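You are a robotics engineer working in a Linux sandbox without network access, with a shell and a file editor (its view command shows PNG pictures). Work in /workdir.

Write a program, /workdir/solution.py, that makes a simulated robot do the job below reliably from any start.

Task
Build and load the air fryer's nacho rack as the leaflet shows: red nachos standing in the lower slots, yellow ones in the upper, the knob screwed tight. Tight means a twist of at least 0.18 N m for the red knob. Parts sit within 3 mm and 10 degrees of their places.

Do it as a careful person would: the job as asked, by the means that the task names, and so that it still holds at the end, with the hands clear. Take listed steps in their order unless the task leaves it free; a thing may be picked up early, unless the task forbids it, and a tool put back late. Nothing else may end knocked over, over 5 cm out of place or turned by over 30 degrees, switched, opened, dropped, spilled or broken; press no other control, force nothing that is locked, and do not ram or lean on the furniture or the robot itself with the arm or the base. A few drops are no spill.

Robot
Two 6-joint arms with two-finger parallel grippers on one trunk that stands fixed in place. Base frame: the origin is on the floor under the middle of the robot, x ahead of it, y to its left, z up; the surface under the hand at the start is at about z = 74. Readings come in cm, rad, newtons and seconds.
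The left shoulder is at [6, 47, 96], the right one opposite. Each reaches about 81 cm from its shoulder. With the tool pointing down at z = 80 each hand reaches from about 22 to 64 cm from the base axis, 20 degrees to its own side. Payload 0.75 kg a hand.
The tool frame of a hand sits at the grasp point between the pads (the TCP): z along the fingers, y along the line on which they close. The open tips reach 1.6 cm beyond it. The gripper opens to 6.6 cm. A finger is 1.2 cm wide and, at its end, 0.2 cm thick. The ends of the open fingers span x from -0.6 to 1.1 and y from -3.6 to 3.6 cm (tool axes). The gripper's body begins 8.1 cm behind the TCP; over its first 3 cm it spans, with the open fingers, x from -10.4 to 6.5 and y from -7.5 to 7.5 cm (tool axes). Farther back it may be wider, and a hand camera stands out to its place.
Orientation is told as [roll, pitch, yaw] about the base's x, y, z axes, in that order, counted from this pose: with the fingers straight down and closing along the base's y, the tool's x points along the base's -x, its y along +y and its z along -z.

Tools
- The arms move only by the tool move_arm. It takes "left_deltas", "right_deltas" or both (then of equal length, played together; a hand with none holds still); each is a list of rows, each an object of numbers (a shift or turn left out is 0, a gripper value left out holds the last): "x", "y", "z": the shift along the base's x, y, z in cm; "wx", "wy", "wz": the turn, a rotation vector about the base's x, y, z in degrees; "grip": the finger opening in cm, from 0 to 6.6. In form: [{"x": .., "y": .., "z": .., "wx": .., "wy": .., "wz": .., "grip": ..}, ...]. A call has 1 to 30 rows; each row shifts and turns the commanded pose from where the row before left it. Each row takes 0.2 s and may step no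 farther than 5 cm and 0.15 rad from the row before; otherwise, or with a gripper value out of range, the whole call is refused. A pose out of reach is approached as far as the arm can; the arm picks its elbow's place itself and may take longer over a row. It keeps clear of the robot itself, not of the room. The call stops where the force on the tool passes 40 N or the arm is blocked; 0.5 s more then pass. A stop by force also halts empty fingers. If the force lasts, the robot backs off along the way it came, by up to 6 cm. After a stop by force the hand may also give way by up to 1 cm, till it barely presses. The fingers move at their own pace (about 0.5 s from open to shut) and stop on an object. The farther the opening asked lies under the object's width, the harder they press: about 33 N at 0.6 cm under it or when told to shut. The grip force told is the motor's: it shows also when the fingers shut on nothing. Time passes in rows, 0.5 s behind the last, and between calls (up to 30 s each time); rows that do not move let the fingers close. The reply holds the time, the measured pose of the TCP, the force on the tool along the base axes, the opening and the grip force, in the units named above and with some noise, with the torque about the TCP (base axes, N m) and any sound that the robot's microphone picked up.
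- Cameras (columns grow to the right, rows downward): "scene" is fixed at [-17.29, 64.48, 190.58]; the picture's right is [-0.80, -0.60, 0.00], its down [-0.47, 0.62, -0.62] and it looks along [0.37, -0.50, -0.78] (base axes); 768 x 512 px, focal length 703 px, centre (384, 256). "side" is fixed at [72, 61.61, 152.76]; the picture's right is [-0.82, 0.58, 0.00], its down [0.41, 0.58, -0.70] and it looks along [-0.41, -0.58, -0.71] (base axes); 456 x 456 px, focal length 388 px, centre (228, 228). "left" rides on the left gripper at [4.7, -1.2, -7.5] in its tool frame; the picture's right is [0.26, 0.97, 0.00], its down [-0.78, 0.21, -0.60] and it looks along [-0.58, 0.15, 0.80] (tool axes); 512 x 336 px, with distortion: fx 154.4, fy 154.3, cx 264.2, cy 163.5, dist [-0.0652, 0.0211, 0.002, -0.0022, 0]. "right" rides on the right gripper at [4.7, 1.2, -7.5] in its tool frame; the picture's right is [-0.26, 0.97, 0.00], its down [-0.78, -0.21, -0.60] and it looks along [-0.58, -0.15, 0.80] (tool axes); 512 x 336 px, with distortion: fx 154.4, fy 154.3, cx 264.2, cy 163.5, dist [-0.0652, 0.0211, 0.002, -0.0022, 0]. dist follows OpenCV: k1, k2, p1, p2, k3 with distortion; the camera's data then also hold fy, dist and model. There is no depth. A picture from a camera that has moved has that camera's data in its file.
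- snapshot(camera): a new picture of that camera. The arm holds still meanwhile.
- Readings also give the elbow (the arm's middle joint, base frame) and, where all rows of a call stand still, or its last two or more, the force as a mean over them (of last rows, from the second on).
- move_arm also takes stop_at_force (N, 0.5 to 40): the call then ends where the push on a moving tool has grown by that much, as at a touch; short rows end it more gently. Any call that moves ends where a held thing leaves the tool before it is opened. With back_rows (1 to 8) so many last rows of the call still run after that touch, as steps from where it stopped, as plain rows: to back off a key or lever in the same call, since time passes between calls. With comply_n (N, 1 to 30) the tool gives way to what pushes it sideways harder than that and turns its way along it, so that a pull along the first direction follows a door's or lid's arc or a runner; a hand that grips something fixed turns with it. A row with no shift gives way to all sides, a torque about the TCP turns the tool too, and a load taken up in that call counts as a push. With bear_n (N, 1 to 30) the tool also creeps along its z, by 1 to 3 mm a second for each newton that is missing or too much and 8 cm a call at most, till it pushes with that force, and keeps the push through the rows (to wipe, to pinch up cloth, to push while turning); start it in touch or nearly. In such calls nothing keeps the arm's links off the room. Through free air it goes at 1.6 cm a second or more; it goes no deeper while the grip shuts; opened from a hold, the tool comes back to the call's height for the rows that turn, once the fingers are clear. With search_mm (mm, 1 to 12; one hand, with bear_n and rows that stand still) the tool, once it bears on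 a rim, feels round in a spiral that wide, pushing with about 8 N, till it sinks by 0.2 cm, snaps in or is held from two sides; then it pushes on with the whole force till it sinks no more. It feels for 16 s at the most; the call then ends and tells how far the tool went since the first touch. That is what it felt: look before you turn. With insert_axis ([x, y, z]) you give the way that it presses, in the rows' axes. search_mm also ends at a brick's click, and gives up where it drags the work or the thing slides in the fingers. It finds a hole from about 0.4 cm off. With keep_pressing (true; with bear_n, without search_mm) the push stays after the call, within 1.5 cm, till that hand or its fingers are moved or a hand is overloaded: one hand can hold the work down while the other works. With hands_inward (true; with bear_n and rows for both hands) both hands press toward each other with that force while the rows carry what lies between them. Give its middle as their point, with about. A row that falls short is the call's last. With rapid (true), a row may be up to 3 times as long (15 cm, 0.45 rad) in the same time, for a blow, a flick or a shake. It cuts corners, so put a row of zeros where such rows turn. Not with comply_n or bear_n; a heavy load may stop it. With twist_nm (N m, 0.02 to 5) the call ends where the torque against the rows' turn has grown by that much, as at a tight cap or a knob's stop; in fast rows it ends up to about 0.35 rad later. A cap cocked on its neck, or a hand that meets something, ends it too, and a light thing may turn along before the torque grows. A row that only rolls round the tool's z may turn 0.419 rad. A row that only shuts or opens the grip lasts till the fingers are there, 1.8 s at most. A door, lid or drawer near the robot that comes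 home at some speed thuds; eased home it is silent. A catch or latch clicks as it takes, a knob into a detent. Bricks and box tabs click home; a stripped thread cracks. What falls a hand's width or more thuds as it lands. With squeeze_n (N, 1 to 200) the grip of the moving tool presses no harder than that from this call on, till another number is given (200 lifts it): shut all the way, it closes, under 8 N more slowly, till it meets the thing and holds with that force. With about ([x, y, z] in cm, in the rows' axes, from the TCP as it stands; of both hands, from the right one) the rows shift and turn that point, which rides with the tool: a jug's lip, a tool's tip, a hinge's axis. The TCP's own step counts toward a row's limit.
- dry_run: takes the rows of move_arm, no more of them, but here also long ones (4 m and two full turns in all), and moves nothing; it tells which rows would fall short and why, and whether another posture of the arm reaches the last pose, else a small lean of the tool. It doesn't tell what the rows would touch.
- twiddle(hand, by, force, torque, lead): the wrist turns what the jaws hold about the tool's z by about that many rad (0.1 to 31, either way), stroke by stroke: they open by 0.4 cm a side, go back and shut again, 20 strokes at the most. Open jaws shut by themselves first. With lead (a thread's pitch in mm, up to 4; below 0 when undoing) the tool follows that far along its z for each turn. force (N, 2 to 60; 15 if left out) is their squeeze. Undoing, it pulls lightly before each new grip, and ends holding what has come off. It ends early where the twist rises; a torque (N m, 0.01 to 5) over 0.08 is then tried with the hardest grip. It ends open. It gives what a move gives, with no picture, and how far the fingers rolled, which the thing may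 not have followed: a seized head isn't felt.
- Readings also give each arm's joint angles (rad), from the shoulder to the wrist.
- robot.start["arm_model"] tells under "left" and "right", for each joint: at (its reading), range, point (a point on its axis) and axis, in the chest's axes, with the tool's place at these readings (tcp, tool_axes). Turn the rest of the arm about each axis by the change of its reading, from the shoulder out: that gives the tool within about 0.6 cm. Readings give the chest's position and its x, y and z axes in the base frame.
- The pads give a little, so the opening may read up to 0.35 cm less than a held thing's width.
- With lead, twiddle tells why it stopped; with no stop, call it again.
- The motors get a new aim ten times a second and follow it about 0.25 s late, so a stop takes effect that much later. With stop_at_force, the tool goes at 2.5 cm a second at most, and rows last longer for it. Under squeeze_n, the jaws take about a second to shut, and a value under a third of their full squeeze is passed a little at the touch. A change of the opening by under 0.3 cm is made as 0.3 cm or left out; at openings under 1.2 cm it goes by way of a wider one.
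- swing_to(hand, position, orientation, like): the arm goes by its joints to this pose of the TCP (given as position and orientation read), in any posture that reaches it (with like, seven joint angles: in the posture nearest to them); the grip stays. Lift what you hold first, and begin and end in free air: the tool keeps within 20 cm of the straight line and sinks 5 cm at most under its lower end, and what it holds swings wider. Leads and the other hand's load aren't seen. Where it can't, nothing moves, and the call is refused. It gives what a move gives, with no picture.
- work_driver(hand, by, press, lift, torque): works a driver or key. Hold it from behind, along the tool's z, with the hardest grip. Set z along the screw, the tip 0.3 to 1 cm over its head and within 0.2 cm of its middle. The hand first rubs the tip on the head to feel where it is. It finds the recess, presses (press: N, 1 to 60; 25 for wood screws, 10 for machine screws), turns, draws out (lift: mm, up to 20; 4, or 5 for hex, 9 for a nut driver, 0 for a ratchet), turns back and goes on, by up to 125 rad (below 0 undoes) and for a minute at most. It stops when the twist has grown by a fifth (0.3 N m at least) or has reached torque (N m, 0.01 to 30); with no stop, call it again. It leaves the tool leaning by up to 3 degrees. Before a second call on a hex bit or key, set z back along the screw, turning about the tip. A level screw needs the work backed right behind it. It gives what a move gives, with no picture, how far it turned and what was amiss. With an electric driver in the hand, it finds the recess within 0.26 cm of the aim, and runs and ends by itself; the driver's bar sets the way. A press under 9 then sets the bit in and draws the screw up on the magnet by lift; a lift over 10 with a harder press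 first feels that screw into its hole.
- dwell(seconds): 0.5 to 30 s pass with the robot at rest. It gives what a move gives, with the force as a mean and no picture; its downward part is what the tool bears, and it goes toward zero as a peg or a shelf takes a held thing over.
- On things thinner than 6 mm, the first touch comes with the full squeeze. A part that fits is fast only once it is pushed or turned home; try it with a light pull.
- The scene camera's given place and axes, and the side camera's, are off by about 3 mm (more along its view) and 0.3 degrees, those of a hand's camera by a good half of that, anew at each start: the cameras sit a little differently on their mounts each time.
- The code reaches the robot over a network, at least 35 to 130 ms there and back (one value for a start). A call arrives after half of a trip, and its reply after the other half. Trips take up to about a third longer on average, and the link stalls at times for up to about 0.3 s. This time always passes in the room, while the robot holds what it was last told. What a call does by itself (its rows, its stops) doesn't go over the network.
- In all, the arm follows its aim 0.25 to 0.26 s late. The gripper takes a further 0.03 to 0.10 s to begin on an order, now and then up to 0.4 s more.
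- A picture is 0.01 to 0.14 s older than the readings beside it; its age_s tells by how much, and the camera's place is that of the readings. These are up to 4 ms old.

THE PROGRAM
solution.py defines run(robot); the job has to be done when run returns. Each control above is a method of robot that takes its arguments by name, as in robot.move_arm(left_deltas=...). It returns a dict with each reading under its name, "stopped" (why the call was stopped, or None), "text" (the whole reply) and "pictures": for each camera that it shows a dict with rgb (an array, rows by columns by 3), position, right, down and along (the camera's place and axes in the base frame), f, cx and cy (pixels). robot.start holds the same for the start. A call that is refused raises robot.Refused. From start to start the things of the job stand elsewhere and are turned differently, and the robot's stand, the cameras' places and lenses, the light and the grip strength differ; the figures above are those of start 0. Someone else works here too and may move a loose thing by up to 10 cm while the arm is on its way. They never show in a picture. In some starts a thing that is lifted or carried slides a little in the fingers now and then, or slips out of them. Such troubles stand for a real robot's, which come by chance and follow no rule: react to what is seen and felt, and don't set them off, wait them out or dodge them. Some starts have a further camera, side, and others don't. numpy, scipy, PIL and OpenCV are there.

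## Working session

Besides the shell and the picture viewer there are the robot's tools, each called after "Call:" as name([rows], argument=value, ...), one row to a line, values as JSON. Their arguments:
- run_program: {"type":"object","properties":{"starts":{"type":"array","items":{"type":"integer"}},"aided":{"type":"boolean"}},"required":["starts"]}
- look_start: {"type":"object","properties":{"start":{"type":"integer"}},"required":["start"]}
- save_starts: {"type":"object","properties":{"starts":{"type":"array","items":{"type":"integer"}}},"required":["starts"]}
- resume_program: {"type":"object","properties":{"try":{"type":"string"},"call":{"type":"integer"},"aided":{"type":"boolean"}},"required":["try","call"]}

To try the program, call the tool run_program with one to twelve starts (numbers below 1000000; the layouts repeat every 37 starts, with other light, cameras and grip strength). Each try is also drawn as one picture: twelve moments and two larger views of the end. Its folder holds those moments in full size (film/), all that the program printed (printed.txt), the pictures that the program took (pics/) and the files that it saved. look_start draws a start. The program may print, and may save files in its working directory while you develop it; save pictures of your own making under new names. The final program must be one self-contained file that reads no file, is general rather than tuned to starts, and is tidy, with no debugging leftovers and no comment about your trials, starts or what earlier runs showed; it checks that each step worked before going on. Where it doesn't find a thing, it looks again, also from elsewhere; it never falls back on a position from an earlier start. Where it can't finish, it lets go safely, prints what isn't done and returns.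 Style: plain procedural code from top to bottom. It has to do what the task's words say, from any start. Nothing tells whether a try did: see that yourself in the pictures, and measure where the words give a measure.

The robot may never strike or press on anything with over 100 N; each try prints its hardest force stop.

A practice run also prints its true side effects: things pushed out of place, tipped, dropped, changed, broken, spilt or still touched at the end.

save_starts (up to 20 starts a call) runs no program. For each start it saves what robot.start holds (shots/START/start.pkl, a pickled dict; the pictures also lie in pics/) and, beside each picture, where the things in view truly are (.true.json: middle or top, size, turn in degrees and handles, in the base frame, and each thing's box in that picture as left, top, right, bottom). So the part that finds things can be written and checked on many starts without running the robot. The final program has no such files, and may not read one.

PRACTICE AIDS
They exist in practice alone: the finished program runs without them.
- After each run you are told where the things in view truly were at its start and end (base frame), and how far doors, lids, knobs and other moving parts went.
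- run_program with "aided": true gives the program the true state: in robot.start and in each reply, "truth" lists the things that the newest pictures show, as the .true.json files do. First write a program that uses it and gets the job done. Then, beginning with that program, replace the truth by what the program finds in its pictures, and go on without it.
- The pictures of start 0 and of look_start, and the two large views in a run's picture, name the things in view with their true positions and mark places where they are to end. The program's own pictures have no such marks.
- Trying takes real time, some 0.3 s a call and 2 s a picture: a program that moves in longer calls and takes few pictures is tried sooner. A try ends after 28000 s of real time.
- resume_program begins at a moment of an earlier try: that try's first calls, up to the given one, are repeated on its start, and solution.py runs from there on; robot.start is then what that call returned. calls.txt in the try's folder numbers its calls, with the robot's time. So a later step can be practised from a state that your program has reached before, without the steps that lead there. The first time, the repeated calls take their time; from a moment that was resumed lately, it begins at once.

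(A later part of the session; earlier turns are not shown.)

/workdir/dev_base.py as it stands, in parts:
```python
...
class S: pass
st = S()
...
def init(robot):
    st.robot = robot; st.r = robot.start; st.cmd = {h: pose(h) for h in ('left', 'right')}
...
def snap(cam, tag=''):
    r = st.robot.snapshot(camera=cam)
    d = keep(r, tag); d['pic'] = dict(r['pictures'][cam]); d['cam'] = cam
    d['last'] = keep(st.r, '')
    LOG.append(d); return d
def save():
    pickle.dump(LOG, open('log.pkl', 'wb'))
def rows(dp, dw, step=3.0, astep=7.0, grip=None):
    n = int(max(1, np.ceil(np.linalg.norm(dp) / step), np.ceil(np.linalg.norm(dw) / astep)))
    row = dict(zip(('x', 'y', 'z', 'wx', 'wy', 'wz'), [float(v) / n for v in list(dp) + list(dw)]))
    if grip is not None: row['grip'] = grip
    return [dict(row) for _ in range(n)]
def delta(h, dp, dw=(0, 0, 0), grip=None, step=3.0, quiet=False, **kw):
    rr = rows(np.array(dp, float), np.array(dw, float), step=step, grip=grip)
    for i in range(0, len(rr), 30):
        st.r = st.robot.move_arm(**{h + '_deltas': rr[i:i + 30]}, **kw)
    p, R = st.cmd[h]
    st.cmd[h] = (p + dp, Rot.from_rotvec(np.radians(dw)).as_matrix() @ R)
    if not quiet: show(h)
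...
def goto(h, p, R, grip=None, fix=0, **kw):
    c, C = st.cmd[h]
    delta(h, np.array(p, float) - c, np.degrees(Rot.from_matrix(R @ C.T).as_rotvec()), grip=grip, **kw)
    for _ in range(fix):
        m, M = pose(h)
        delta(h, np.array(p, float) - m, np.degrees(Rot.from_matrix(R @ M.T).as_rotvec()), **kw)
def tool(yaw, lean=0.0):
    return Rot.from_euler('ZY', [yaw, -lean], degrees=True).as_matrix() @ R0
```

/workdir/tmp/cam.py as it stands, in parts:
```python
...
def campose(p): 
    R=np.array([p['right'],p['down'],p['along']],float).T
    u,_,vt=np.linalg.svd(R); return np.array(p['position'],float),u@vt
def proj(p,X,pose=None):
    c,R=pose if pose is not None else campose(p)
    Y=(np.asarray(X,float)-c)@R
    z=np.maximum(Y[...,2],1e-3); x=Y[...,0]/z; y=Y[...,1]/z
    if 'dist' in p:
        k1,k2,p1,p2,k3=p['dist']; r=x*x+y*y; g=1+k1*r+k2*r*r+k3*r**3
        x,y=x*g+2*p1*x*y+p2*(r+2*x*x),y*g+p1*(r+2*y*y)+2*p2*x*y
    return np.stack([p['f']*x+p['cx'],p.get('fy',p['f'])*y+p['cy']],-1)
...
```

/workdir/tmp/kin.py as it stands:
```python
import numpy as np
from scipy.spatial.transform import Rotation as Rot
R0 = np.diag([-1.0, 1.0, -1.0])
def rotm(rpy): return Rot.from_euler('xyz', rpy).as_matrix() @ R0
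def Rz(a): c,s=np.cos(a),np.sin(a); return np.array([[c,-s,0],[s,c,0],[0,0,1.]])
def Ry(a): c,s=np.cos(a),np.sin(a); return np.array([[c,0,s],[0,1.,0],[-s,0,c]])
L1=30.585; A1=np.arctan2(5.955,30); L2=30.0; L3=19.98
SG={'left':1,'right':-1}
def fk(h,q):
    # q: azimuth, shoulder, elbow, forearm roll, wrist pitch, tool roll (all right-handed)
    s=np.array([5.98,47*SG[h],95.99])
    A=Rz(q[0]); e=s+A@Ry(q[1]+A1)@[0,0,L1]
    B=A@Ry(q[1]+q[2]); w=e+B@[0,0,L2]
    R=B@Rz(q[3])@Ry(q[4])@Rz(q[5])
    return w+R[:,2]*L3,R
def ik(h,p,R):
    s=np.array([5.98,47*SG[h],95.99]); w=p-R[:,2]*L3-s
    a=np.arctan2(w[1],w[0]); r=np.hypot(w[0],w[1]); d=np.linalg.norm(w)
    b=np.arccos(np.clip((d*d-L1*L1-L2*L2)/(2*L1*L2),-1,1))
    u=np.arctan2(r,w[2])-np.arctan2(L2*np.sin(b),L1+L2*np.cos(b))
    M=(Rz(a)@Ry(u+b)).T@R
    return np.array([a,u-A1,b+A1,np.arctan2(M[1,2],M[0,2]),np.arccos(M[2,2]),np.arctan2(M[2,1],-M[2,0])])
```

```bash
cd /workdir; cat > tmp/rk.py <<'E'
import sys; sys.path.insert(0,'tmp')
from cam import *
from kin import *
from scipy.optimize import least_squares
from scipy.ndimage import map_coordinates, gaussian_filter
G=dict(r1=6.8,a1=0.72,r2=4.8,a2=0.57)
def holes(G=G):
    a=np.radians(22.5+45*np.arange(8))
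    return np.array([[r*np.cos(t),r*np.sin(t),s] for r,s in ((G['r1'],G['a1']),(G['r2'],G['a2'])) for t in a])
def coarse(p,pose,ctr,z,rad=3.0,res=0.15):
    half=rad+8; g=np.arange(-half,half,res)
    X=np.stack(np.broadcast_arrays(ctr[0]+g[:,None],ctr[1]+g[None,:],z),-1)
    uv=proj(p,X,pose).astype(np.float32)
    I=cv2.remap(np.log(p['rgb'][:,:,0].astype(np.float32)+20),uv[...,0],uv[...,1],cv2.INTER_LINEAR,borderMode=cv2.BORDER_REPLICATE)
    F=np.clip(gaussian_filter(I,0.75/res)-gaussian_filter(I,0.3/res),-0.08,0.08)
    n=int(rad/res); m=len(g)//2; best=(-1e9,)
    for t in np.radians(np.arange(0,45,2.5)):
        H=holes()[:,:2]@Rz(t)[:2,:2].T; S=0
        for hx,hy in np.rint(H/res).astype(int): S=S+F[m+hx-n:m+hx+n+1,m+hy-n:m+hy+n+1]
        i,j=np.unravel_index(S.argmax(),S.shape)
        if S[i,j]>best[0]: best=(S[i,j],ctr[0]+g[m+i-n],ctr[1]+g[m+j-n],t)
    return best
def holepts(G=G,n=12):
    t=np.arange(n)*2*np.pi/n; u=np.c_[np.cos(t),np.sin(t),0*t]
    H=holes(G)
    P=np.concatenate([np.r_[h[:2],0]+h[2]*u for h in H]); N=np.tile(u,(16,1))
    return P,N
def measure(p,I,pose,P,N,w):
    uv=proj(p,P,pose); T=np.cross([0,0,1.],N); t=proj(p,P+0.01*T,pose)-uv; t/=np.linalg.norm(t,axis=1)[:,None]+1e-12
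    n=np.c_[t[:,1],-t[:,0]]; n*=np.sign(((proj(p,P+0.01*N,pose)-uv)*n).sum(1))[:,None]
    s=np.arange(-w-1,w+1.01,0.25)
    Q=uv[:,None]+n[:,None]*s[None,:,None]
    pr=map_coordinates(I,[Q[...,1],Q[...,0]],order=1,mode='nearest')
    g=pr[:,8:]-pr[:,:-8]; s=s[4:-4]
    k=g.argmax(1); kk=np.clip(k,2,len(s)-3); r=np.arange(len(P))
    a,b,c=g[r,kk-2],g[r,kk],g[r,kk+2]
    d=s[kk]+0.5*np.clip(0.5*(a-c)/np.minimum(a-2*b+c,-1e-9),-1,1)
    ok=(k==kk)&(b>8)&(uv[:,0]>3)&(uv[:,0]<I.shape[1]-4)&(uv[:,1]>3)&(uv[:,1]<I.shape[0]-4)&(pr.max(1)>70)
    return uv+n*d[:,None],n,ok
def move(pose,x):
    c,R=pose; Q=Rot.from_rotvec(x[3:]).as_matrix(); return Q@c+x[:3],Q@R
def fit(p,pose):
    I=gaussian_filter(p['rgb'][:,:,0].astype(float),0.6); P,N=holepts()
    for w in (5,3,2,1.5):
        m,n,ok=measure(p,I,pose,P,N,w)
        f=lambda x:((proj(p,P[ok],move(pose,x))-m[ok])*n[ok]).sum(1)
        r=least_squares(f,np.zeros(6),loss='cauchy',f_scale=w/5); pose=move(pose,r.x)
    return pose,m,n,ok,r.fun
def torack(pose,x,y,t,z): 
    c,R=pose; Q=Rz(-t); return Q@(c-[x,y,z]),Q@R
E
cat > tmp/an3.py <<'E'
from rk import *
import pickle
np.set_printoptions(precision=2,suppress=True,linewidth=200)
out=[]
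for run in ('008_start0','008_start3'):
    L=pickle.load(open(f'runs/{run}/log.pkl','rb'))
    for i,d in enumerate(L[:-2]):
        h=d['cam']; p=d['pic']; T=[t for t in L[-1]['truth']+L[-2]['truth'] if 'rack' in t['name'] and t['centre'][1]*SG[h]>0][0]
        s,x,y,t=coarse(p,campose(p),T['centre'],74.2)
        pose,m,n,ok,res=fit(p,torack(campose(p),x,y,t,74.2))
        out.append(dict(run=run,i=i,h=h,p=p,pose=pose,m=m,n=n,ok=ok,T=T,t=t,last=d['last']))
        if i%4==0: print(run,i,h,d['tag'],f'{s:.2f} {x-T["centre"][0]:.1f} {y-T["centre"][1]:.1f} {np.degrees(t):.0f}',ok.sum(),np.median(abs(res)).round(2),(abs(res)<.5).mean().round(2))
pickle.dump(out,open('tmp/fits.pkl','wb'))
E
python3 tmp/an3.py
```

```text
008_start0 0 left -35 30 90.0 1.11 2.2 -2.0 28 83 0.4 0.53
008_start0 4 left -88 0 83.0 1.28 0.1 -1.4 2 187 0.21 0.93
008_start0 8 left -19 0 90.0 1.28 0.1 -1.8 0 181 0.14 0.97
008_start0 12 left -86 15 90.0 1.28 0.7 -1.8 2 188 0.12 0.98
008_start0 16 left 10 30 83.0 1.21 -1.2 -1.2 2 171 0.23 0.84
008_start0 20 left -14 0 81.5 1.28 -0.0 -1.2 2 179 0.21 0.84
008_start0 24 left -92 0 86.0 1.28 -0.2 -1.5 0 190 0.19 0.98
008_start0 28 right -5 30 90.0 1.11 1.0 -0.9 0 165 0.15 0.93
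008_start0 32 right -1 0 83.0 1.28 -0.0 -0.6 0 178 0.16 0.98
008_start0 36 right 30 0 90.0 1.28 -0.5 -0.6 0 187 0.12 0.98
008_start0 40 right 46 30 86.0 1.12 -0.0 1.2 22 77 0.34 0.69
008_start0 44 right 95 30 83.0 1.28 -0.3 0.1 0 178 0.16 0.92
008_start0 48 right -37 0 83.0 1.28 -0.5 -0.6 0 182 0.15 0.95
008_start3 0 left -24 30 90.0 1.12 0.1 -0.2 15 168 0.22 0.77
008_start3 4 left -77 0 83.0 1.28 -0.3 -0.5 12 185 0.12 0.97
008_start3 8 left -9 0 90.0 1.28 -0.2 -0.6 10 182 0.09 0.99
008_start3 12 left -75 15 90.0 1.28 -0.0 -1.2 12 184 0.12 0.95
008_start3 16 left 21 30 83.0 1.23 -0.5 0.1 15 158 0.15 0.87
008_start3 20 left -4 0 81.5 1.28 -0.3 -0.5 12 174 0.15 0.94
008_start3 24 left -81 0 86.0 1.28 -0.5 -0.6 10 189 0.1 0.98
008_start3 28 right -2 30 90.0 1.19 1.2 1.2 18 81 0.35 0.62
008_start3 32 right 2 0 83.0 1.28 0.1 0.6 38 178 0.12 0.97
008_start3 36 right 33 0 90.0 1.27 0.4 0.7 40 188 0.12 0.94
008_start3 40 right 49 30 86.0 1.17 0.6 0.3 40 162 0.14 0.9
008_start3 44 right 98 30 83.0 1.27 0.3 -0.0 40 173 0.16 0.94
008_start3 48 right -34 0 83.0 1.28 -0.0 0.7 38 173 0.13 0.97
```

```bash
cd /workdir; cat > tmp/an4.py <<'E'
from rk import *
import pickle
np.set_printoptions(precision=3,suppress=True,linewidth=200)
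F=pickle.load(open('tmp/fits.pkl','rb'))
good=[]
gs=[]
for f in F:
    p=f['p']; ok=f['ok']
    def res(x):
        P,N=holepts(dict(r1=6.8,r2=x[6],a1=x[7],a2=x[8]))
        return ((proj(p,P[ok],move(f['pose'],x[:6]))-f['m'][ok])*f['n'][ok]).sum(1)
    r=least_squares(res,np.r_[np.zeros(6),4.8,.72,.57],loss='cauchy',f_scale=.2)
    if (abs(r.fun)<.4).sum()>140:
        f['pose']=move(f['pose'],r.x[:6]); good.append(f); gs.append(np.r_[r.x[6:],np.median(abs(r.fun)),f['pose'][0][2]])
gs=np.array(gs); print(len(good),np.median(gs,0),gs.std(0), np.median(gs[gs[:,4]<14],0))
pickle.dump(good,open('tmp/good.pkl','wb'))
CAM={'left':(np.array([4.7,-1.2,-7.5]),None),'right':(np.array([4.7,1.2,-7.5]),None)}
for run in ('008_start0','008_start3'):
  for h in SG:
    S=[f for f in good if f['run']==run and f['h']==h]
    T=S[0]['T']; data=[]
    for f in S:
        pr=np.array(f['last'][h+'_position']); Rr=rotm(f['last'][h+'_orientation']); c,C=campose(f['p'])
        t=np.radians(T['yaw']); k=np.round((f['t']-t)/(np.pi/4)); t=t+k*np.pi/4
        data.append((ik(h,pr,Rr),Rr.T@(c-pr),Rr.T@C,Rz(t)@f['pose'][0],Rz(t)@f['pose'][1]))
    tc=np.mean([d[1] for d in data],0); Rc=Rot.from_matrix([d[2] for d in data]).mean().as_matrix()
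    print(run,h,len(S),'cam in tool',tc,np.std([d[1] for d in data],0))
    E=[]
    for q,_,_,c,C in data:
        R=C@Rc.T; pt=c+np.r_[T['centre'][:2],74.2]-R@tc
        E.append(np.r_[q,(ik(h,pt,R)-q)*1000,pt-fk(h,q)[0],np.degrees(Rot.from_matrix(R@fk(h,q)[1].T).as_rotvec())])
    E=np.array(E)
    with np.printoptions(formatter={'float':lambda x:f'{x:.1f}'}):
        print(' mean',E[:,6:].mean(0),'\n std',E[:,6:].std(0))
        if run=='008_start0' and h=='right':
            for e in E[np.argsort(E[:,5])]: print(e[:6].round(2).tolist(),e[6:])
E
python3 tmp/an4.py
```

```text
79 [ 4.8    0.734  0.574  0.111 16.886] [0.005 0.013 0.016 0.02  3.359] [ 4.802  0.732  0.575  0.138 13.27 ]
008_start0 left 19 cam in tool [ 4.724 -1.182 -7.56 ] [0.056 0.032 0.018]
 mean [-7.2 33.7 -38.3 56.2 49.4 5.8 0.5 0.5 -0.4 3.9 0.1 -2.1] 
 std [7.4 4.4 9.1 2.3 7.3 8.1 0.3 0.2 0.2 0.3 0.8 0.4]
008_start0 right 22 cam in tool [ 4.693  1.167 -7.568] [0.063 0.031 0.019]
 mean [-2.8 -13.0 25.0 24.7 -41.9 89.3 -0.0 0.2 -0.0 2.0 -0.4 -6.0] 
 std [3.1 2.8 4.7 7.1 8.1 9.4 0.1 0.2 0.1 0.9 0.9 0.3]
[0.17, 0.46, 1.84, 0.68, 0.95, -1.92] [-5.7 -9.4 18.2 23.9 -28.0 82.7 0.2 -0.1 0.0 0.2 1.8 -6.1]
[0.02, 0.37, 1.71, 0.57, 1.2, -1.89] [-8.4 -10.9 19.9 23.5 -26.9 81.0 0.2 -0.1 0.1 0.5 1.6 -5.9]
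[0.23, 0.29, 2.12, 0.85, 0.57, -1.61] [-5.6 -7.6 16.9 36.3 -28.1 71.4 0.2 -0.3 0.0 1.4 1.5 -6.2]
[0.42, 0.52, 1.6, 0.02, 1.05, -1.31] [-3.8 -14.4 28.2 26.0 -41.6 89.2 -0.1 0.2 -0.1 1.6 -0.9 -6.2]
[0.45, 0.53, 1.65, 0.02, 0.99, -1.28] [-3.5 -11.3 24.7 27.7 -39.6 87.2 -0.1 0.3 -0.1 1.7 -0.7 -6.2]
[0.32, 0.28, 1.95, 0.31, 0.82, -1.14] [-5.9 -11.1 18.8 30.4 -30.1 80.5 0.1 0.1 0.1 1.6 0.4 -6.3]
[0.34, 0.38, 1.81, 0.28, 0.85, -1.05] [-5.4 -11.4 21.5 32.2 -33.8 79.7 0.1 0.1 0.1 1.8 0.3 -6.3]
[0.45, 0.48, 1.67, 0.02, 1.0, -0.82] [-3.3 -13.8 27.3 27.3 -42.8 86.2 -0.1 0.3 -0.1 1.9 -0.8 -6.1]
[0.49, 0.45, 1.74, 0.02, 0.96, -0.28] [-2.3 -14.4 28.9 26.8 -48.1 89.3 -0.1 0.3 -0.1 1.9 -1.0 -6.2]
[0.44, 0.25, 1.81, 0.02, 1.1, -0.28] [-2.4 -17.0 29.4 25.8 -47.3 89.3 -0.1 0.3 -0.1 1.9 -1.2 -6.0]
[0.48, 0.27, 1.75, 0.02, 1.12, -0.27] [-6.4 -12.8 23.0 32.3 -40.2 84.6 -0.0 0.3 -0.1 2.2 -0.6 -6.1]
[0.5, 0.31, 1.73, 0.01, 1.12, -0.03] [-2.6 -17.7 32.6 26.0 -51.0 90.4 -0.1 0.3 -0.1 2.1 -1.1 -6.1]
[0.51, 0.26, 2.07, -0.05, 0.55, 0.17] [-0.6 -10.2 21.3 25.3 -44.4 91.5 -0.0 0.3 0.1 3.2 -0.5 -6.0]
[0.49, 0.46, 1.72, 0.01, 0.96, 0.28] [-1.5 -13.4 27.4 23.8 -48.5 91.5 -0.0 0.3 -0.1 1.9 -1.1 -6.2]
[0.63, 0.11, 2.01, -0.12, 0.78, 0.46] [-1.5 -15.3 25.2 24.8 -46.1 91.1 -0.1 0.3 0.0 3.6 -0.4 -5.6]
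[0.53, 0.45, 1.73, -0.0, 0.95, 0.55] [-3.4 -13.2 26.4 27.9 -47.3 86.7 -0.0 0.3 -0.1 2.2 -0.9 -6.1]
[0.52, 0.29, 1.72, -0.0, 1.13, 0.67] [-2.7 -15.3 26.5 23.3 -46.2 91.7 -0.0 0.3 -0.1 2.1 -1.1 -6.0]
[0.54, 0.31, 1.69, 0.0, 1.14, 0.75] [-2.7 -13.0 22.4 24.2 -41.8 91.5 -0.0 0.4 -0.0 2.1 -0.8 -6.0]
[0.52, 0.54, 1.63, -0.0, 0.97, 0.93] [-0.8 -16.2 32.2 20.5 -53.3 94.8 -0.1 0.3 -0.0 2.0 -1.3 -6.2]
[0.53, 0.53, 1.6, -0.0, 1.01, 1.05] [-1.2 -16.6 32.4 20.1 -52.7 93.8 -0.0 0.3 -0.1 2.0 -1.3 -6.1]
[0.48, 0.48, 1.68, -0.01, 0.98, 1.14] [0.2 -13.5 27.4 17.4 -48.7 96.9 -0.0 0.3 -0.1 1.8 -1.3 -6.1]
[0.88, 0.06, 2.18, -0.68, 0.71, 1.43] [7.8 -7.4 18.5 -1.6 -35.2 123.4 -0.4 0.4 -0.2 4.7 -0.3 -4.7]
008_start3 left 18 cam in tool [ 4.738 -1.32  -7.565] [0.066 0.039 0.018]
 mean [-13.8 5.1 -1.9 45.6 -4.2 17.4 0.1 0.1 -0.3 2.3 -1.1 -2.5] 
 std [1.3 4.1 8.2 2.4 4.8 3.0 0.1 0.1 0.1 0.1 0.1 0.2]
008_start3 right 20 cam in tool [ 4.668  1.329 -7.56 ] [0.071 0.054 0.032]
 mean [-10.2 15.2 -25.7 3.8 36.5 -28.6 0.2 -0.4 -0.0 -0.3 1.3 1.2] 
 std [3.5 8.9 15.4 5.7 10.9 8.1 0.1 0.2 0.1 0.4 0.2 0.3]
```

```bash
cd /workdir; cat > tmp/an5.py <<'E'
from rk import *
import pickle
np.set_printoptions(precision=3,suppress=True,linewidth=200)
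good=pickle.load(open('tmp/good.pkl','rb'))
def grav(h,q):
    # torque-like lever terms
    p,R=fk(h,q); A=Rz(q[0]); B=A@Ry(q[1]+q[2]); z=np.array([0,0,-1.])
    e=A@Ry(q[1]+A1)@[0,0,L1]; w=e+B@[0,0,L2]; g=w+R@[-1,0,8.]
    ax=[A[:,1],A[:,1],B[:,2],(B@Rz(q[3]))[:,1]]
    t1=np.cross(0.8*e/2+0.7*(e+w)/2+0.9*g,z)@ax[0]; t2=np.cross(0.7*(w-e)/2+0.9*(g-e),z)@ax[1]
    return np.array([0,t1,t2,np.cross(.9*(g-w),z)@ax[2],np.cross(.9*(g-w),z)@ax[3],0])/10
for run in ('008_start0','008_start3'):
  for h in SG:
    S=[f for f in good if f['run']==run and f['h']==h]
    T=S[0]['T']; data=[]
    for f in S:
        pr=np.array(f['last'][h+'_position']); Rr=rotm(f['last'][h+'_orientation']); c,C=campose(f['p'])
        t=np.radians(T['yaw']); k=np.round((f['t']-t)/(np.pi/4)); t=t+k*np.pi/4
        data.append([ik(h,pr,Rr),Rr.T@(c-pr),Rr.T@C,Rz(t)@f['pose'][0],Rz(t)@f['pose'][1],c,C])
    tc=np.mean([d[1] for d in data],0); Rc=Rot.from_matrix([d[2] for d in data]).mean().as_matrix()
    for d in data:
        R=d[6]@Rc.T; d[0]=ik(h,d[5]-R@tc,R)
    for useg in (0,1):
        def res(x,full=False):
            o=[]
            for q,_,_,c,C,_,_ in data:
                p,R=fk(h,q+x[:6]/1000+useg*grav(h,q)*np.r_[0,x[17:21],0]/1000)
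                cm=p+R@(tc+x[6:9]); Cm=R@Rot.from_rotvec(x[9:12]/1000).as_matrix()@Rc
                Q=Rz(x[15]/1000)
                cw=Q@c*(1+x[16]/100)+np.r_[T['centre'][:2],74.2]+x[12:15]; Cw=Q@C
                # compare rack centre seen from the camera
                o.append(np.r_[Cm@(Cw.T@(np.r_[T['centre'][:2],74.2]+x[12:15]-cw))+cm-np.r_[T['centre'][:2],74.2]-x[12:15],np.degrees(Rot.from_matrix(Cw@Cm.T).as_rotvec())])
            o=np.array(o)
            if full: return o
            return np.r_[(o/[.05,.05,.05,.25,.25,.15]).ravel(),x[:6]/50,x[6:9]/.15,x[9:12]/3,x[12:15]/.05,x[15]/6,x[16]/3,x[17:]/20]
        r=least_squares(res,np.zeros(21),loss='soft_l1'); x=r.x
        print(run,h,useg,'dq',x[:6].round(0),'cam',x[6:9].round(2),x[9:12].round(0),'rack',x[12:16].round(2),'scale',x[16].round(2),'flex',x[17:].round(1),'res',res(x,True).std(0))
E
python3 tmp/an5.py
```

```text
008_start0 left 0 dq [-15.  10.  -7.  48.  42.   5.] cam [-0.1   0.09  0.1 ] [-6.  0. -0.] rack [-0.66  0.08  0.01 -2.33] scale 0.93 flex [0. 0. 0. 0.] res [0.028 0.036 0.038 0.176 0.137 0.096]
008_start0 left 1 dq [ -9.  52. -17.  48.  49.   2.] cam [-0.18  0.1   0.1 ] [-6.  3. -0.] rack [-0.07  0.03  0.    5.78] scale 0.64 flex [ -3.9  -3.6 -18.3  -8.5] res [0.028 0.036 0.034 0.187 0.155 0.083]
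008_start0 right 0 dq [ -4.  -2.   3.  21. -29.  92.] cam [-0.01 -0.05  0.05] [-5. -4.  0.] rack [ 0.49  0.03  0.03 -0.8 ] scale 0.02 flex [0. 0. 0. 0.] res [0.021 0.025 0.02  0.08  0.119 0.064]
008_start0 right 1 dq [ -2. -15.  11.  22. -31.  92.] cam [-0.   -0.05  0.11] [-5. -5.  0.] rack [0.24 0.03 0.02 0.37] scale -0.09 flex [ 1.1 -0.  11.4  3.1] res [0.021 0.027 0.026 0.099 0.133 0.047]
008_start3 left 0 dq [-12.   4.  -2.  40.  -2.  24.] cam [0.06 0.07 0.02] [-4.  1. -0.] rack [-0.04  0.02  0.   -2.92] scale 0.27 flex [0. 0. 0. 0.] res [0.018 0.019 0.031 0.075 0.097 0.039]
008_start3 left 1 dq [-12.  12.  -6.  40.  -2.  24.] cam [0.05 0.07 0.01] [-4.  1. -0.] rack [-0.01  0.01 -0.   -3.1 ] scale 0.08 flex [-0.7  0.3 -4.6  0.7] res [0.017 0.02  0.027 0.079 0.093 0.034]
008_start3 right 0 dq [ -6.   6.  -7.   2.  28. -13.] cam [ 0.01 -0.16 -0.17] [-2. -3.  0.] rack [ -0.22  -0.02  -0.   -12.16] scale 0.67 flex [0. 0. 0. 0.] res [0.015 0.012 0.022 0.159 0.106 0.038]
008_start3 right 1 dq [ -7.  20. -12.   1.  30. -13.] cam [ 0.   -0.16 -0.18] [-2. -3.  0.] rack [ -0.05  -0.01  -0.02 -12.96] scale 0.59 flex [-1.1 -0.9 -4.3  1.7] res [0.012 0.012 0.02  0.168 0.106 0.04 ]
```

```bash
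cd /workdir
sed -n '3,200p' tmp/kin.py > tmp/kin_part.py
cat dev_base.py tmp/kin_part.py - > solution.py <<'E'
MOV = []
def jmove(h, qc, extra=0):
    p, R = fk(h, qc); c, C = st.cmd[h]
    rr = rows(p - c, np.degrees(Rot.from_matrix(R @ C.T).as_rotvec())) + [{}] * extra
    st.r = st.robot.move_arm(**{h + '_deltas': rr}); st.cmd[h] = (p, R)
def run(robot):
    init(robot)
    for h, sg in (('right', -1),):
        for p, yaw, lean in (((36, 12 * sg, 92), -45 * sg, 0), ((50, 3 * sg, 92), -45 * sg, 25)):
            goto(h, p, tool(yaw, lean), quiet=True)
            q0 = ik(h, *st.cmd[h]); step = np.array([1.5, 6, -4, 2.5, -2.5, 2.5]) / 1000
            for k in list(range(0, 8)) + list(range(8, -8, -1)) + list(range(-8, 6)):
                jmove(h, q0 + k * step); a = ik(h, *pose(h)); qa = st.r[h + '_joint angles']
                st.r = robot.dwell(seconds=0.5); b = ik(h, *pose(h))
                st.r = robot.dwell(seconds=2); c = ik(h, *pose(h))
                MOV.append((q0, q0 + k * step, a, b, c, pose(h)))
    pickle.dump(MOV, open('mov.pkl', 'wb'))
E
```

```text
(no output)
```

Call:
run_program(starts=[5])

```text
start 5: the program ran to its end; ended at 339 s after 230 calls; force stops 0; side effects: none; picture: runs/009_start5/film.png
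truly, at the start (base frame, cm): black drip pan middle [47.0, 2.0, 79.1], turned -90.0 degrees; round slotted rack middle [38.0, 24.4, 75.0], turned -84.0 degrees; round slotted rack middle [36.1, -17.1, 75.0], turned -82.0 degrees; black riser middle [55.6, 17.7, 75.8], turned -95.0 degrees; red chilli nacho middle [35.0, 43.4, 77.5], turned -98.0 degrees; red chilli nacho middle [41.1, 42.5, 77.5], turned -98.0 degrees; red chilli nacho middle [44.2, 42.1, 77.5], turned -98.0 degrees; red chilli nacho middle [53.4, 40.7, 77.5], turned -98.0 degrees; red chilli nacho middle [38.4, -33.2, 77.5], turned -95.0 degrees; red chilli nacho middle [47.7, -34.1, 77.5], turned -95.0 degrees; red chilli nacho middle [50.8, -34.4, 77.5], turned -95.0 degrees; red chilli nacho middle [56.9, -35.0, 77.5], turned -95.0 degrees; yellow corn nacho middle [38.0, 43.0, 77.5], turned -98.0 degrees; yellow corn nacho middle [47.2, 41.6, 77.5], turned -98.0 degrees; yellow corn nacho middle [50.3, 41.2, 77.5], turned -98.0 degrees; yellow corn nacho middle [56.4, 40.3, 77.5], turned -98.0 degrees
truly, at the end (base frame, cm): black drip pan middle [47.0, 2.0, 79.1], turned -90.0 degrees; round slotted rack middle [38.0, 24.4, 75.0], turned -84.0 degrees; round slotted rack middle [36.1, -17.1, 75.0], turned -82.0 degrees; black riser middle [55.6, 17.7, 75.8], turned -95.0 degrees; red chilli nacho middle [35.0, 43.4, 77.5], turned -98.0 degrees; red chilli nacho middle [41.1, 42.5, 77.5], turned -98.0 degrees; red chilli nacho middle [44.2, 42.1, 77.5], turned -98.0 degrees; red chilli nacho middle [53.4, 40.7, 77.5], turned -98.0 degrees; red chilli nacho middle [38.4, -33.2, 77.5], turned -95.0 degrees; red chilli nacho middle [47.7, -34.1, 77.5], turned -95.0 degrees; red chilli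 nacho middle [50.8, -34.4, 77.5], turned -95.0 degrees; red chilli nacho middle [56.9, -35.0, 77.5], turned -95.0 degrees; yellow corn nacho middle [38.0, 43.0, 77.5], turned -98.0 degrees; yellow corn nacho middle [47.2, 41.6, 77.5], turned -98.0 degrees; yellow corn nacho middle [50.3, 41.2, 77.5], turned -98.0 degrees; yellow corn nacho middle [56.4, 40.3, 77.5], turned -98.0 degrees
```

```bash
cd /workdir; cat > tmp/an6.py <<'E'
import pickle,numpy as np,cv2
M=pickle.load(open('runs/009_start5/mov.pkl','rb'))
n=len(M)//2
im=np.full((800,1800,3),255,np.uint8)
step=np.array([1.5,6,4,2.5,2.5,2.5])/1000
for r in range(2):
    S=M[r*n:(r+1)*n]
    for j in range(6):
        o=np.array([150+300*j,200+400*r]); sc=13/step[j]
        cv2.line(im,(o[0]-140,o[1]+140),(o[0]+140,o[1]-140),(200,200,200))
        prev=None
        for q0,qc,a,b,c,_ in S:
            for v,col in ((a,(0,0,255)),(b,(0,180,0)),(c,(255,0,0))):
                pt=tuple(int(x) for x in o+[(qc[j]-q0[j])*sc,-(v[j]-q0[j])*sc]); cv2.circle(im,pt,2,col,-1)
            if prev: cv2.line(im,prev,pt,(255,150,150))
            prev=pt
cv2.imwrite('tmp/a.png',im)
np.set_printoptions(precision=1,suppress=True,linewidth=200)
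for q0,qc,a,b,c,P in M[n:n+26]: print((qc-q0)[1:3]*1000,(a-q0)*1000,(b-a)*1000,(c-b)*1000)
E
python3 tmp/an6.py | sed 's/  */ /g'
```

```text
[0. 0.] [ -4.7 -8. 8.3 22.1 15.2 -13.3] [-0.3 0.4 -1.1 0.1 -0.3 -0.3] [ 0.4 0.8 -0.5 -0.2 -2.3 0.4]
[ 6. -4.] [ -4.4 -1.6 4.4 20.8 11.7 -12.3] [ 0.1 0.8 -2.1 -0.1 1.3 0.2] [-0.5 0.6 -1.1 1.5 -1.4 -1.3]
[12. -8.] [ -3.9 1.8 3.3 22.1 3.4 -10.8] [-0.3 2.8 -2.5 0.1 1.8 -0.3] [-0.3 0.5 -1.3 2.6 -1.1 -1.8]
[ 18. -12.] [ -3.5 7.1 -0.9 26.8 -2.8 -13.3] [ 0.4 0.4 -0.4 -0.2 -0. 0.5] [ 0.3 1.3 -2.1 -0.1 0.7 0.3]
[ 24. -16.] [ -2.9 14. -3.3 33.7 -3.3 -12.1] [ 0.1 0.8 -2.1 -0.1 1.3 0.2] [ 0.1 0. 0.2 -0. -2.2 0.1]
[ 30. -20.] [ -1.7 17.6 -7.9 34. -2.3 -12.9] [ 0.1 0.9 -1.7 -0.1 0.8 0.2] [ 0.4 -0.5 1.8 -0.1 -3.3 0.3]
[ 36. -24.] [ 2.2 20.4 -9. 31.6 -13.5 3.4] [ 0.1 0.5 -0.2 -0.1 -0.3 0.1] [-0.4 0.5 1.1 2.5 -1.6 -3.7]
[ 42. -28.] [ 2.6 27. -7.7 41. -16.5 1.1] [-0.2 0.6 -1. 1.5 0.3 0.8] [-0. 1.3 -2.1 -0. 0.8 0. ]
[ 48. -32.] [ 2. 36.2 -13.8 42.8 -15.7 1.4] [ 0.1 -0.5 1.6 -0. -3. 0. ] [ 0.4 -0.1 0. -0.2 -2. 0.4]
[ 42. -28.] [ 2.7 36. -12.6 42.5 -20.7 2. ] [-0. 1.6 -3.1 -0. 3.5 0.1] [ 0.1 -0.1 1.2 -0. -1.1 0.1]
[ 36. -24.] [ 3. 37.2 -13.9 41.8 -13.2 -7. ] [-0.4 -0.5 1.3 0.7 -0.7 -1.7] [-0.1 -0.3 0.9 -0.9 -0.7 2.3]
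[ 30. -20.] [ 1.2 37.1 -13.5 39.1 -11.3 -11.6] [ 0.3 -0.8 2.1 -2.6 -1.3 1.7] [-0. 1.4 -1. -0. 1.7 0.1]
[ 24. -16.] [ 1.1 35.9 -5.5 35.9 -13.1 -8.1] [-0.3 0.3 -0.8 0.1 2.5 -0.2] [-0.4 -0.5 0.2 0.2 0.3 -0.5]
[ 18. -12.] [ -2.2 35.8 -5.9 37.4 -10.5 -11.9] [-0.3 0.9 -2.1 0.1 3.3 -0.2] [ 0.3 -3.2 8.3 -6.6 -4. 0.2]
[12. -8.] [-2. 36.3 -1.9 26.4 -6. -9.9] [-0.9 -1.3 2.7 2.7 -2.3 -4.2] [ 0.6 -1.2 1.2 -2.7 -0. 2.1]
[ 6. -4.] [ -2.6 33.9 1.9 26.5 -4.4 -12.3] [ 0. -0.8 0.8 -1. -0.1 2.4] [-0.7 -2. 1.9 0.3 0.1 -0.8]
[0. 0.] [ -5.7 31.1 6.6 27.9 -4.2 -16. ] [ 0.2 0.5 -1.5 -1.4 3. 1.1] [-0.8 -1.9 3.3 1.1 -1.3 -0.4]
[-6. 4.] [ -6.1 27.8 11.3 21.3 4.5 -20.7] [-0.5 -0.4 -1. 1.1 1.4 -3. ] [-0.4 -0.5 -3.9 -0.8 3.4 2. ]
[-12. 8.] [ -7.3 26.6 6.7 20.2 11.3 -23. ] [-0.3 -3.1 5.4 0.2 -5.3 -0.5] [-0.5 -1.2 -0.2 0.2 1.4 -0.6]
[-18. 12.] [-10.1 17.8 15.9 22. 8.9 -27.6] [-0.3 0. -0.7 0.1 1.6 -0.3] [-0.8 -3.2 4.3 0.5 -3.1 -1. ]
[-24. 16.] [-10.6 7.5 26.8 13. 6.2 -25.8] [ 0. -0.2 -0.6 -0. 0.8 0. ] [-0.7 -2.2 1. 0.3 1.2 -0.8]
[-30. 20.] [-11.7 4. 28.7 14.3 10.9 -29.4] [-0.3 -0.2 -0.6 0.1 0.8 -0.3] [-0.6 -2.6 1.8 0.8 -1.2 -1.9]
[-36. 24.] [-15.2 -0.3 29.7 14.6 14.2 -32.7] [-0.3 -1.2 -0.5 0.1 1.7 -0.3] [-0.9 -1.6 0.7 0.5 -0.1 -1.1]
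[-42. 28.] [-16.4 -6.5 31.2 9.7 20.7 -34.9] [-0.2 -4.1 5.9 -1.3 -3.8 -1.4] [ 0.4 -0.2 -1.2 -1.4 2.4 1.1]
[-48. 32.] [-16.6 -15.3 39.1 7.1 21.5 -35.5] [-0.1 -2.1 2.9 0. 0.2 -0.2] [-0.4 0.7 -4.1 0.2 2.4 -0.4]
[-42. 28.] [-17.4 -17. 37.3 7.5 25. -36.4] [-0.1 0.7 -2.3 0. 1.6 -0.1] [ 0.1 -2.6 1.5 0. -0.9 0.1]
```

View /workdir/tmp/a.png

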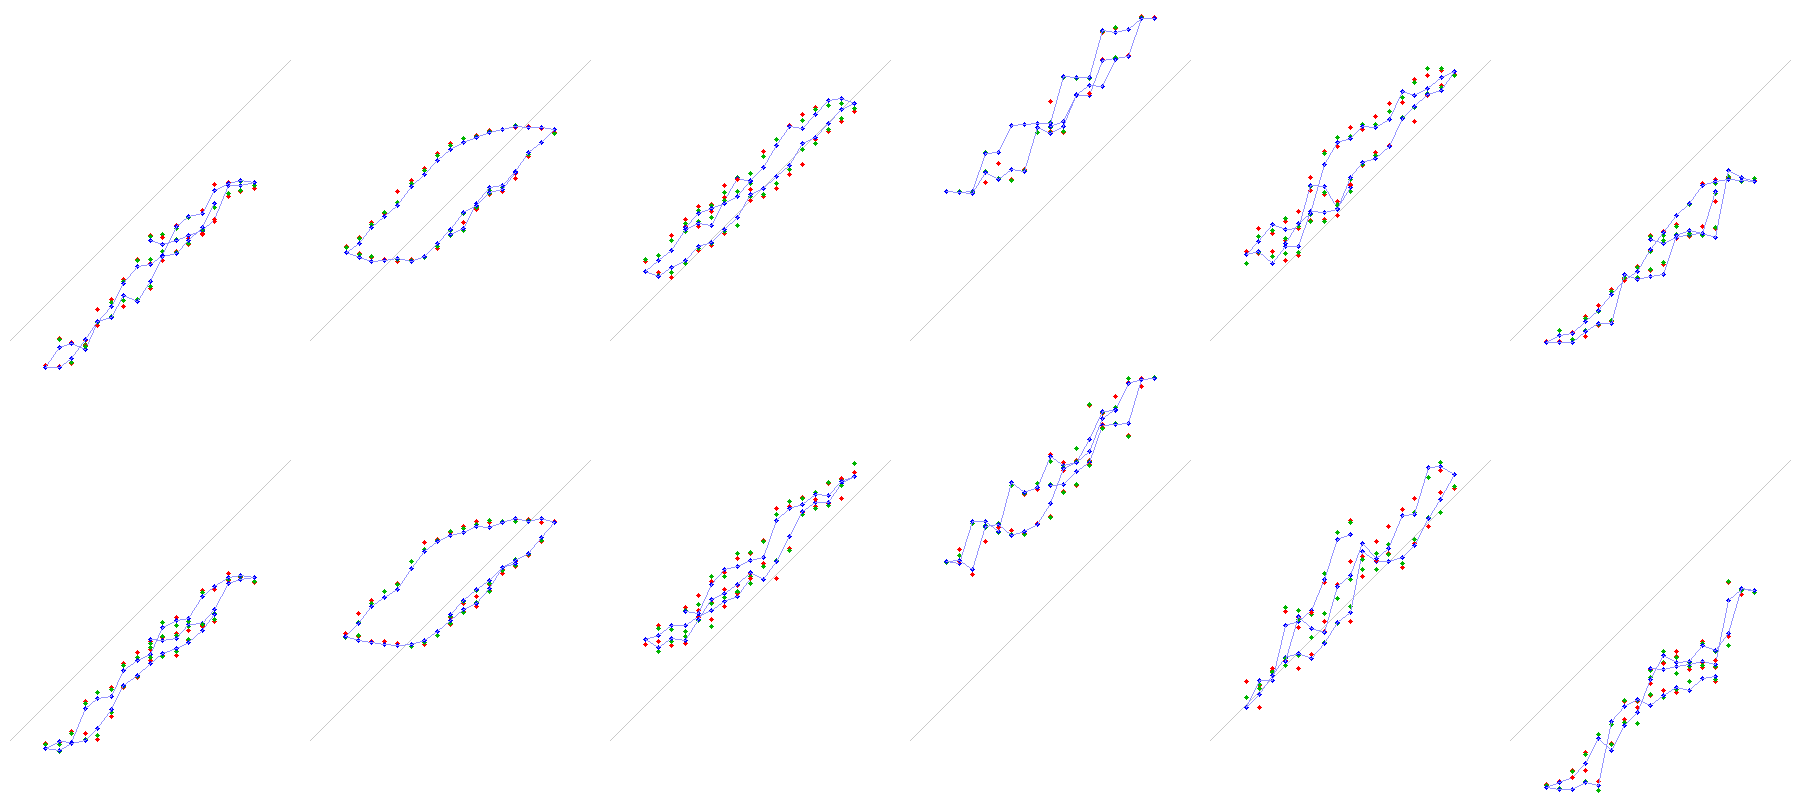

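```bash
cd /workdir; cat dev_base.py tmp/kin_part.py - > solution.py <<'E'
def jmove(h, qc, extra=0):
    p, R = fk(h, qc); c, C = st.cmd[h]
    rr = rows(p - c, np.degrees(Rot.from_matrix(R @ C.T).as_rotvec())) + [{}] * extra
    st.r = st.robot.move_arm(**{h + '_deltas': rr}); st.cmd[h] = (p, R)
def run(robot):
    init(robot)
    h = 'right'
    goto(h, (44, -25, 92), tool(30, 0), quiet=True)
    goto(h, (46.5, -24.5, 81), tool(30, 0), quiet=True)
    for k in range(6):
        st.r = robot.dwell(seconds=0.5); snap(h, 'still')['cmd'] = st.cmd[h]
    u = np.array([-0.5, 0.866, 0])
    for k in range(12):
        delta(h, 0.05 * u * (1 if k < 6 else -1), quiet=True); snap(h, 'side')['cmd'] = st.cmd[h]
    u = np.array([0.866, 0.5, 0])
    for k in range(16):
        delta(h, 0.1 * u * (1 if k < 6 else -1), quiet=True); snap(h, 'rad')['cmd'] = st.cmd[h]
    for k in range(10):
        delta(h, np.array([0, 0, -0.15]), quiet=True); snap(h, 'down')['cmd'] = st.cmd[h]
    save()
E
cat > tmp/an7.py <<'E'
from rk import *
import pickle
np.set_printoptions(precision=2,suppress=True,linewidth=200)
L=pickle.load(open(sys.argv[1]+'/log.pkl','rb'))
A=Rz(np.radians(-30)); p0=None
for d in L:
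    h=d['cam']; p=d['pic']; r=d['last']
    s,x,y,t=coarse(p,campose(p),(46.2,-24.8),74.2)
    if p0 is None: t0=t
    t+=np.round((t0-t)/(np.pi/4))*np.pi/4
    pose,m,n,ok,res=fit(p,torack(campose(p),x,y,t,74.2))
    pr=np.array(r[h+'_position']); Rr=rotm(r[h+'_orientation']); c,C=campose(p)
    if p0 is None: tc=C.T@(pr-c); Rc=C.T@Rr; 
    v=Rz(t0)@(pose[0]+pose[1]@tc); V=Rz(t0)@pose[1]@Rc
    if p0 is None: p0=(pr,Rr,v,V,d['cmd'][0])
    rv=lambda a,b:(A@Rot.from_matrix(a@b.T).as_rotvec()*1000).round(0)
    print(d['tag'],'cmd',(A@(d['cmd'][0]-p0[4])*10).round(1),'read',(A@(pr-p0[0])*10).round(1),'camread',(A@(c+C@tc-p0[0])*10).round(1),'vis',(A@(v-p0[2])*10).round(1),'|',rv(Rr,p0[1]),rv(C@Rc,p0[1]),rv(V,p0[3]),np.array(r[h+'_joint angles'])[[0,1,3,4,5,6]]*1000 if d['tag'] in('still','side') else '')
E
```

```text
(no output)
```

Call:
run_program(starts=[0])

```text
start 0: the program ran to its end; ended at 47 s after 90 calls; force stops 0; side effects: none; picture: runs/010_start0/film.png
truly, at the start (base frame, cm): black drip pan middle [47.0, -3.0, 79.1], turned -90.0 degrees; round slotted rack middle [45.4, 17.8, 75.0], turned -90.0 degrees; round slotted rack middle [46.2, -24.8, 75.0], turned 82.0 degrees; black riser middle [29.5, -22.1, 75.8], turned -97.0 degrees; red chilli nacho middle [28.4, 35.7, 77.5], turned -88.0 degrees; red chilli nacho middle [34.6, 35.9, 77.5], turned -88.0 degrees; red chilli nacho middle [37.7, 36.0, 77.5], turned -88.0 degrees; red chilli nacho middle [47.0, 36.4, 77.5], turned -88.0 degrees; red chilli nacho middle [40.3, -40.7, 77.5], turned -92.0 degrees; red chilli nacho middle [49.6, -40.9, 77.5], turned -92.0 degrees; red chilli nacho middle [52.7, -41.0, 77.5], turned -92.0 degrees; red chilli nacho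 middle [58.9, -41.2, 77.5], turned -92.0 degrees; yellow corn nacho middle [31.5, 35.8, 77.5], turned -88.0 degrees; yellow corn nacho middle [40.8, 36.2, 77.5], turned -88.0 degrees; yellow corn nacho middle [43.9, 36.3, 77.5], turned -88.0 degrees; yellow corn nacho middle [50.1, 36.5, 77.5], turned -88.0 degrees
truly, at the end (base frame, cm): black drip pan middle [47.0, -3.0, 79.1], turned -90.0 degrees; round slotted rack middle [45.4, 17.8, 75.0], turned -90.0 degrees; round slotted rack middle [46.2, -24.8, 75.0], turned 82.0 degrees; black riser middle [29.5, -22.1, 75.8], turned -97.0 degrees; red chilli nacho middle [28.4, 35.7, 77.5], turned -88.0 degrees; red chilli nacho middle [34.6, 35.9, 77.5], turned -88.0 degrees; red chilli nacho middle [37.7, 36.0, 77.5], turned -88.0 degrees; red chilli nacho middle [47.0, 36.4, 77.5], turned -88.0 degrees; red chilli nacho middle [40.3, -40.7, 77.5], turned -92.0 degrees; red chilli nacho middle [49.6, -40.9, 77.5], turned -92.0 degrees; red chilli nacho middle [52.7, -41.0, 77.5], turned -92.0 degrees; yellow corn nacho middle [31.5, 35.8, 77.5], turned -88.0 degrees; yellow corn nacho middle [40.8, 36.2, 77.5], turned -88.0 degrees; yellow corn nacho middle [43.9, 36.3, 77.5], turned -88.0 degrees; yellow corn nacho middle [50.1, 36.5, 77.5], turned -88.0 degrees; yellow corn nacho middle [37.2, -40.6, 77.5], turned -92.0 degrees
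```

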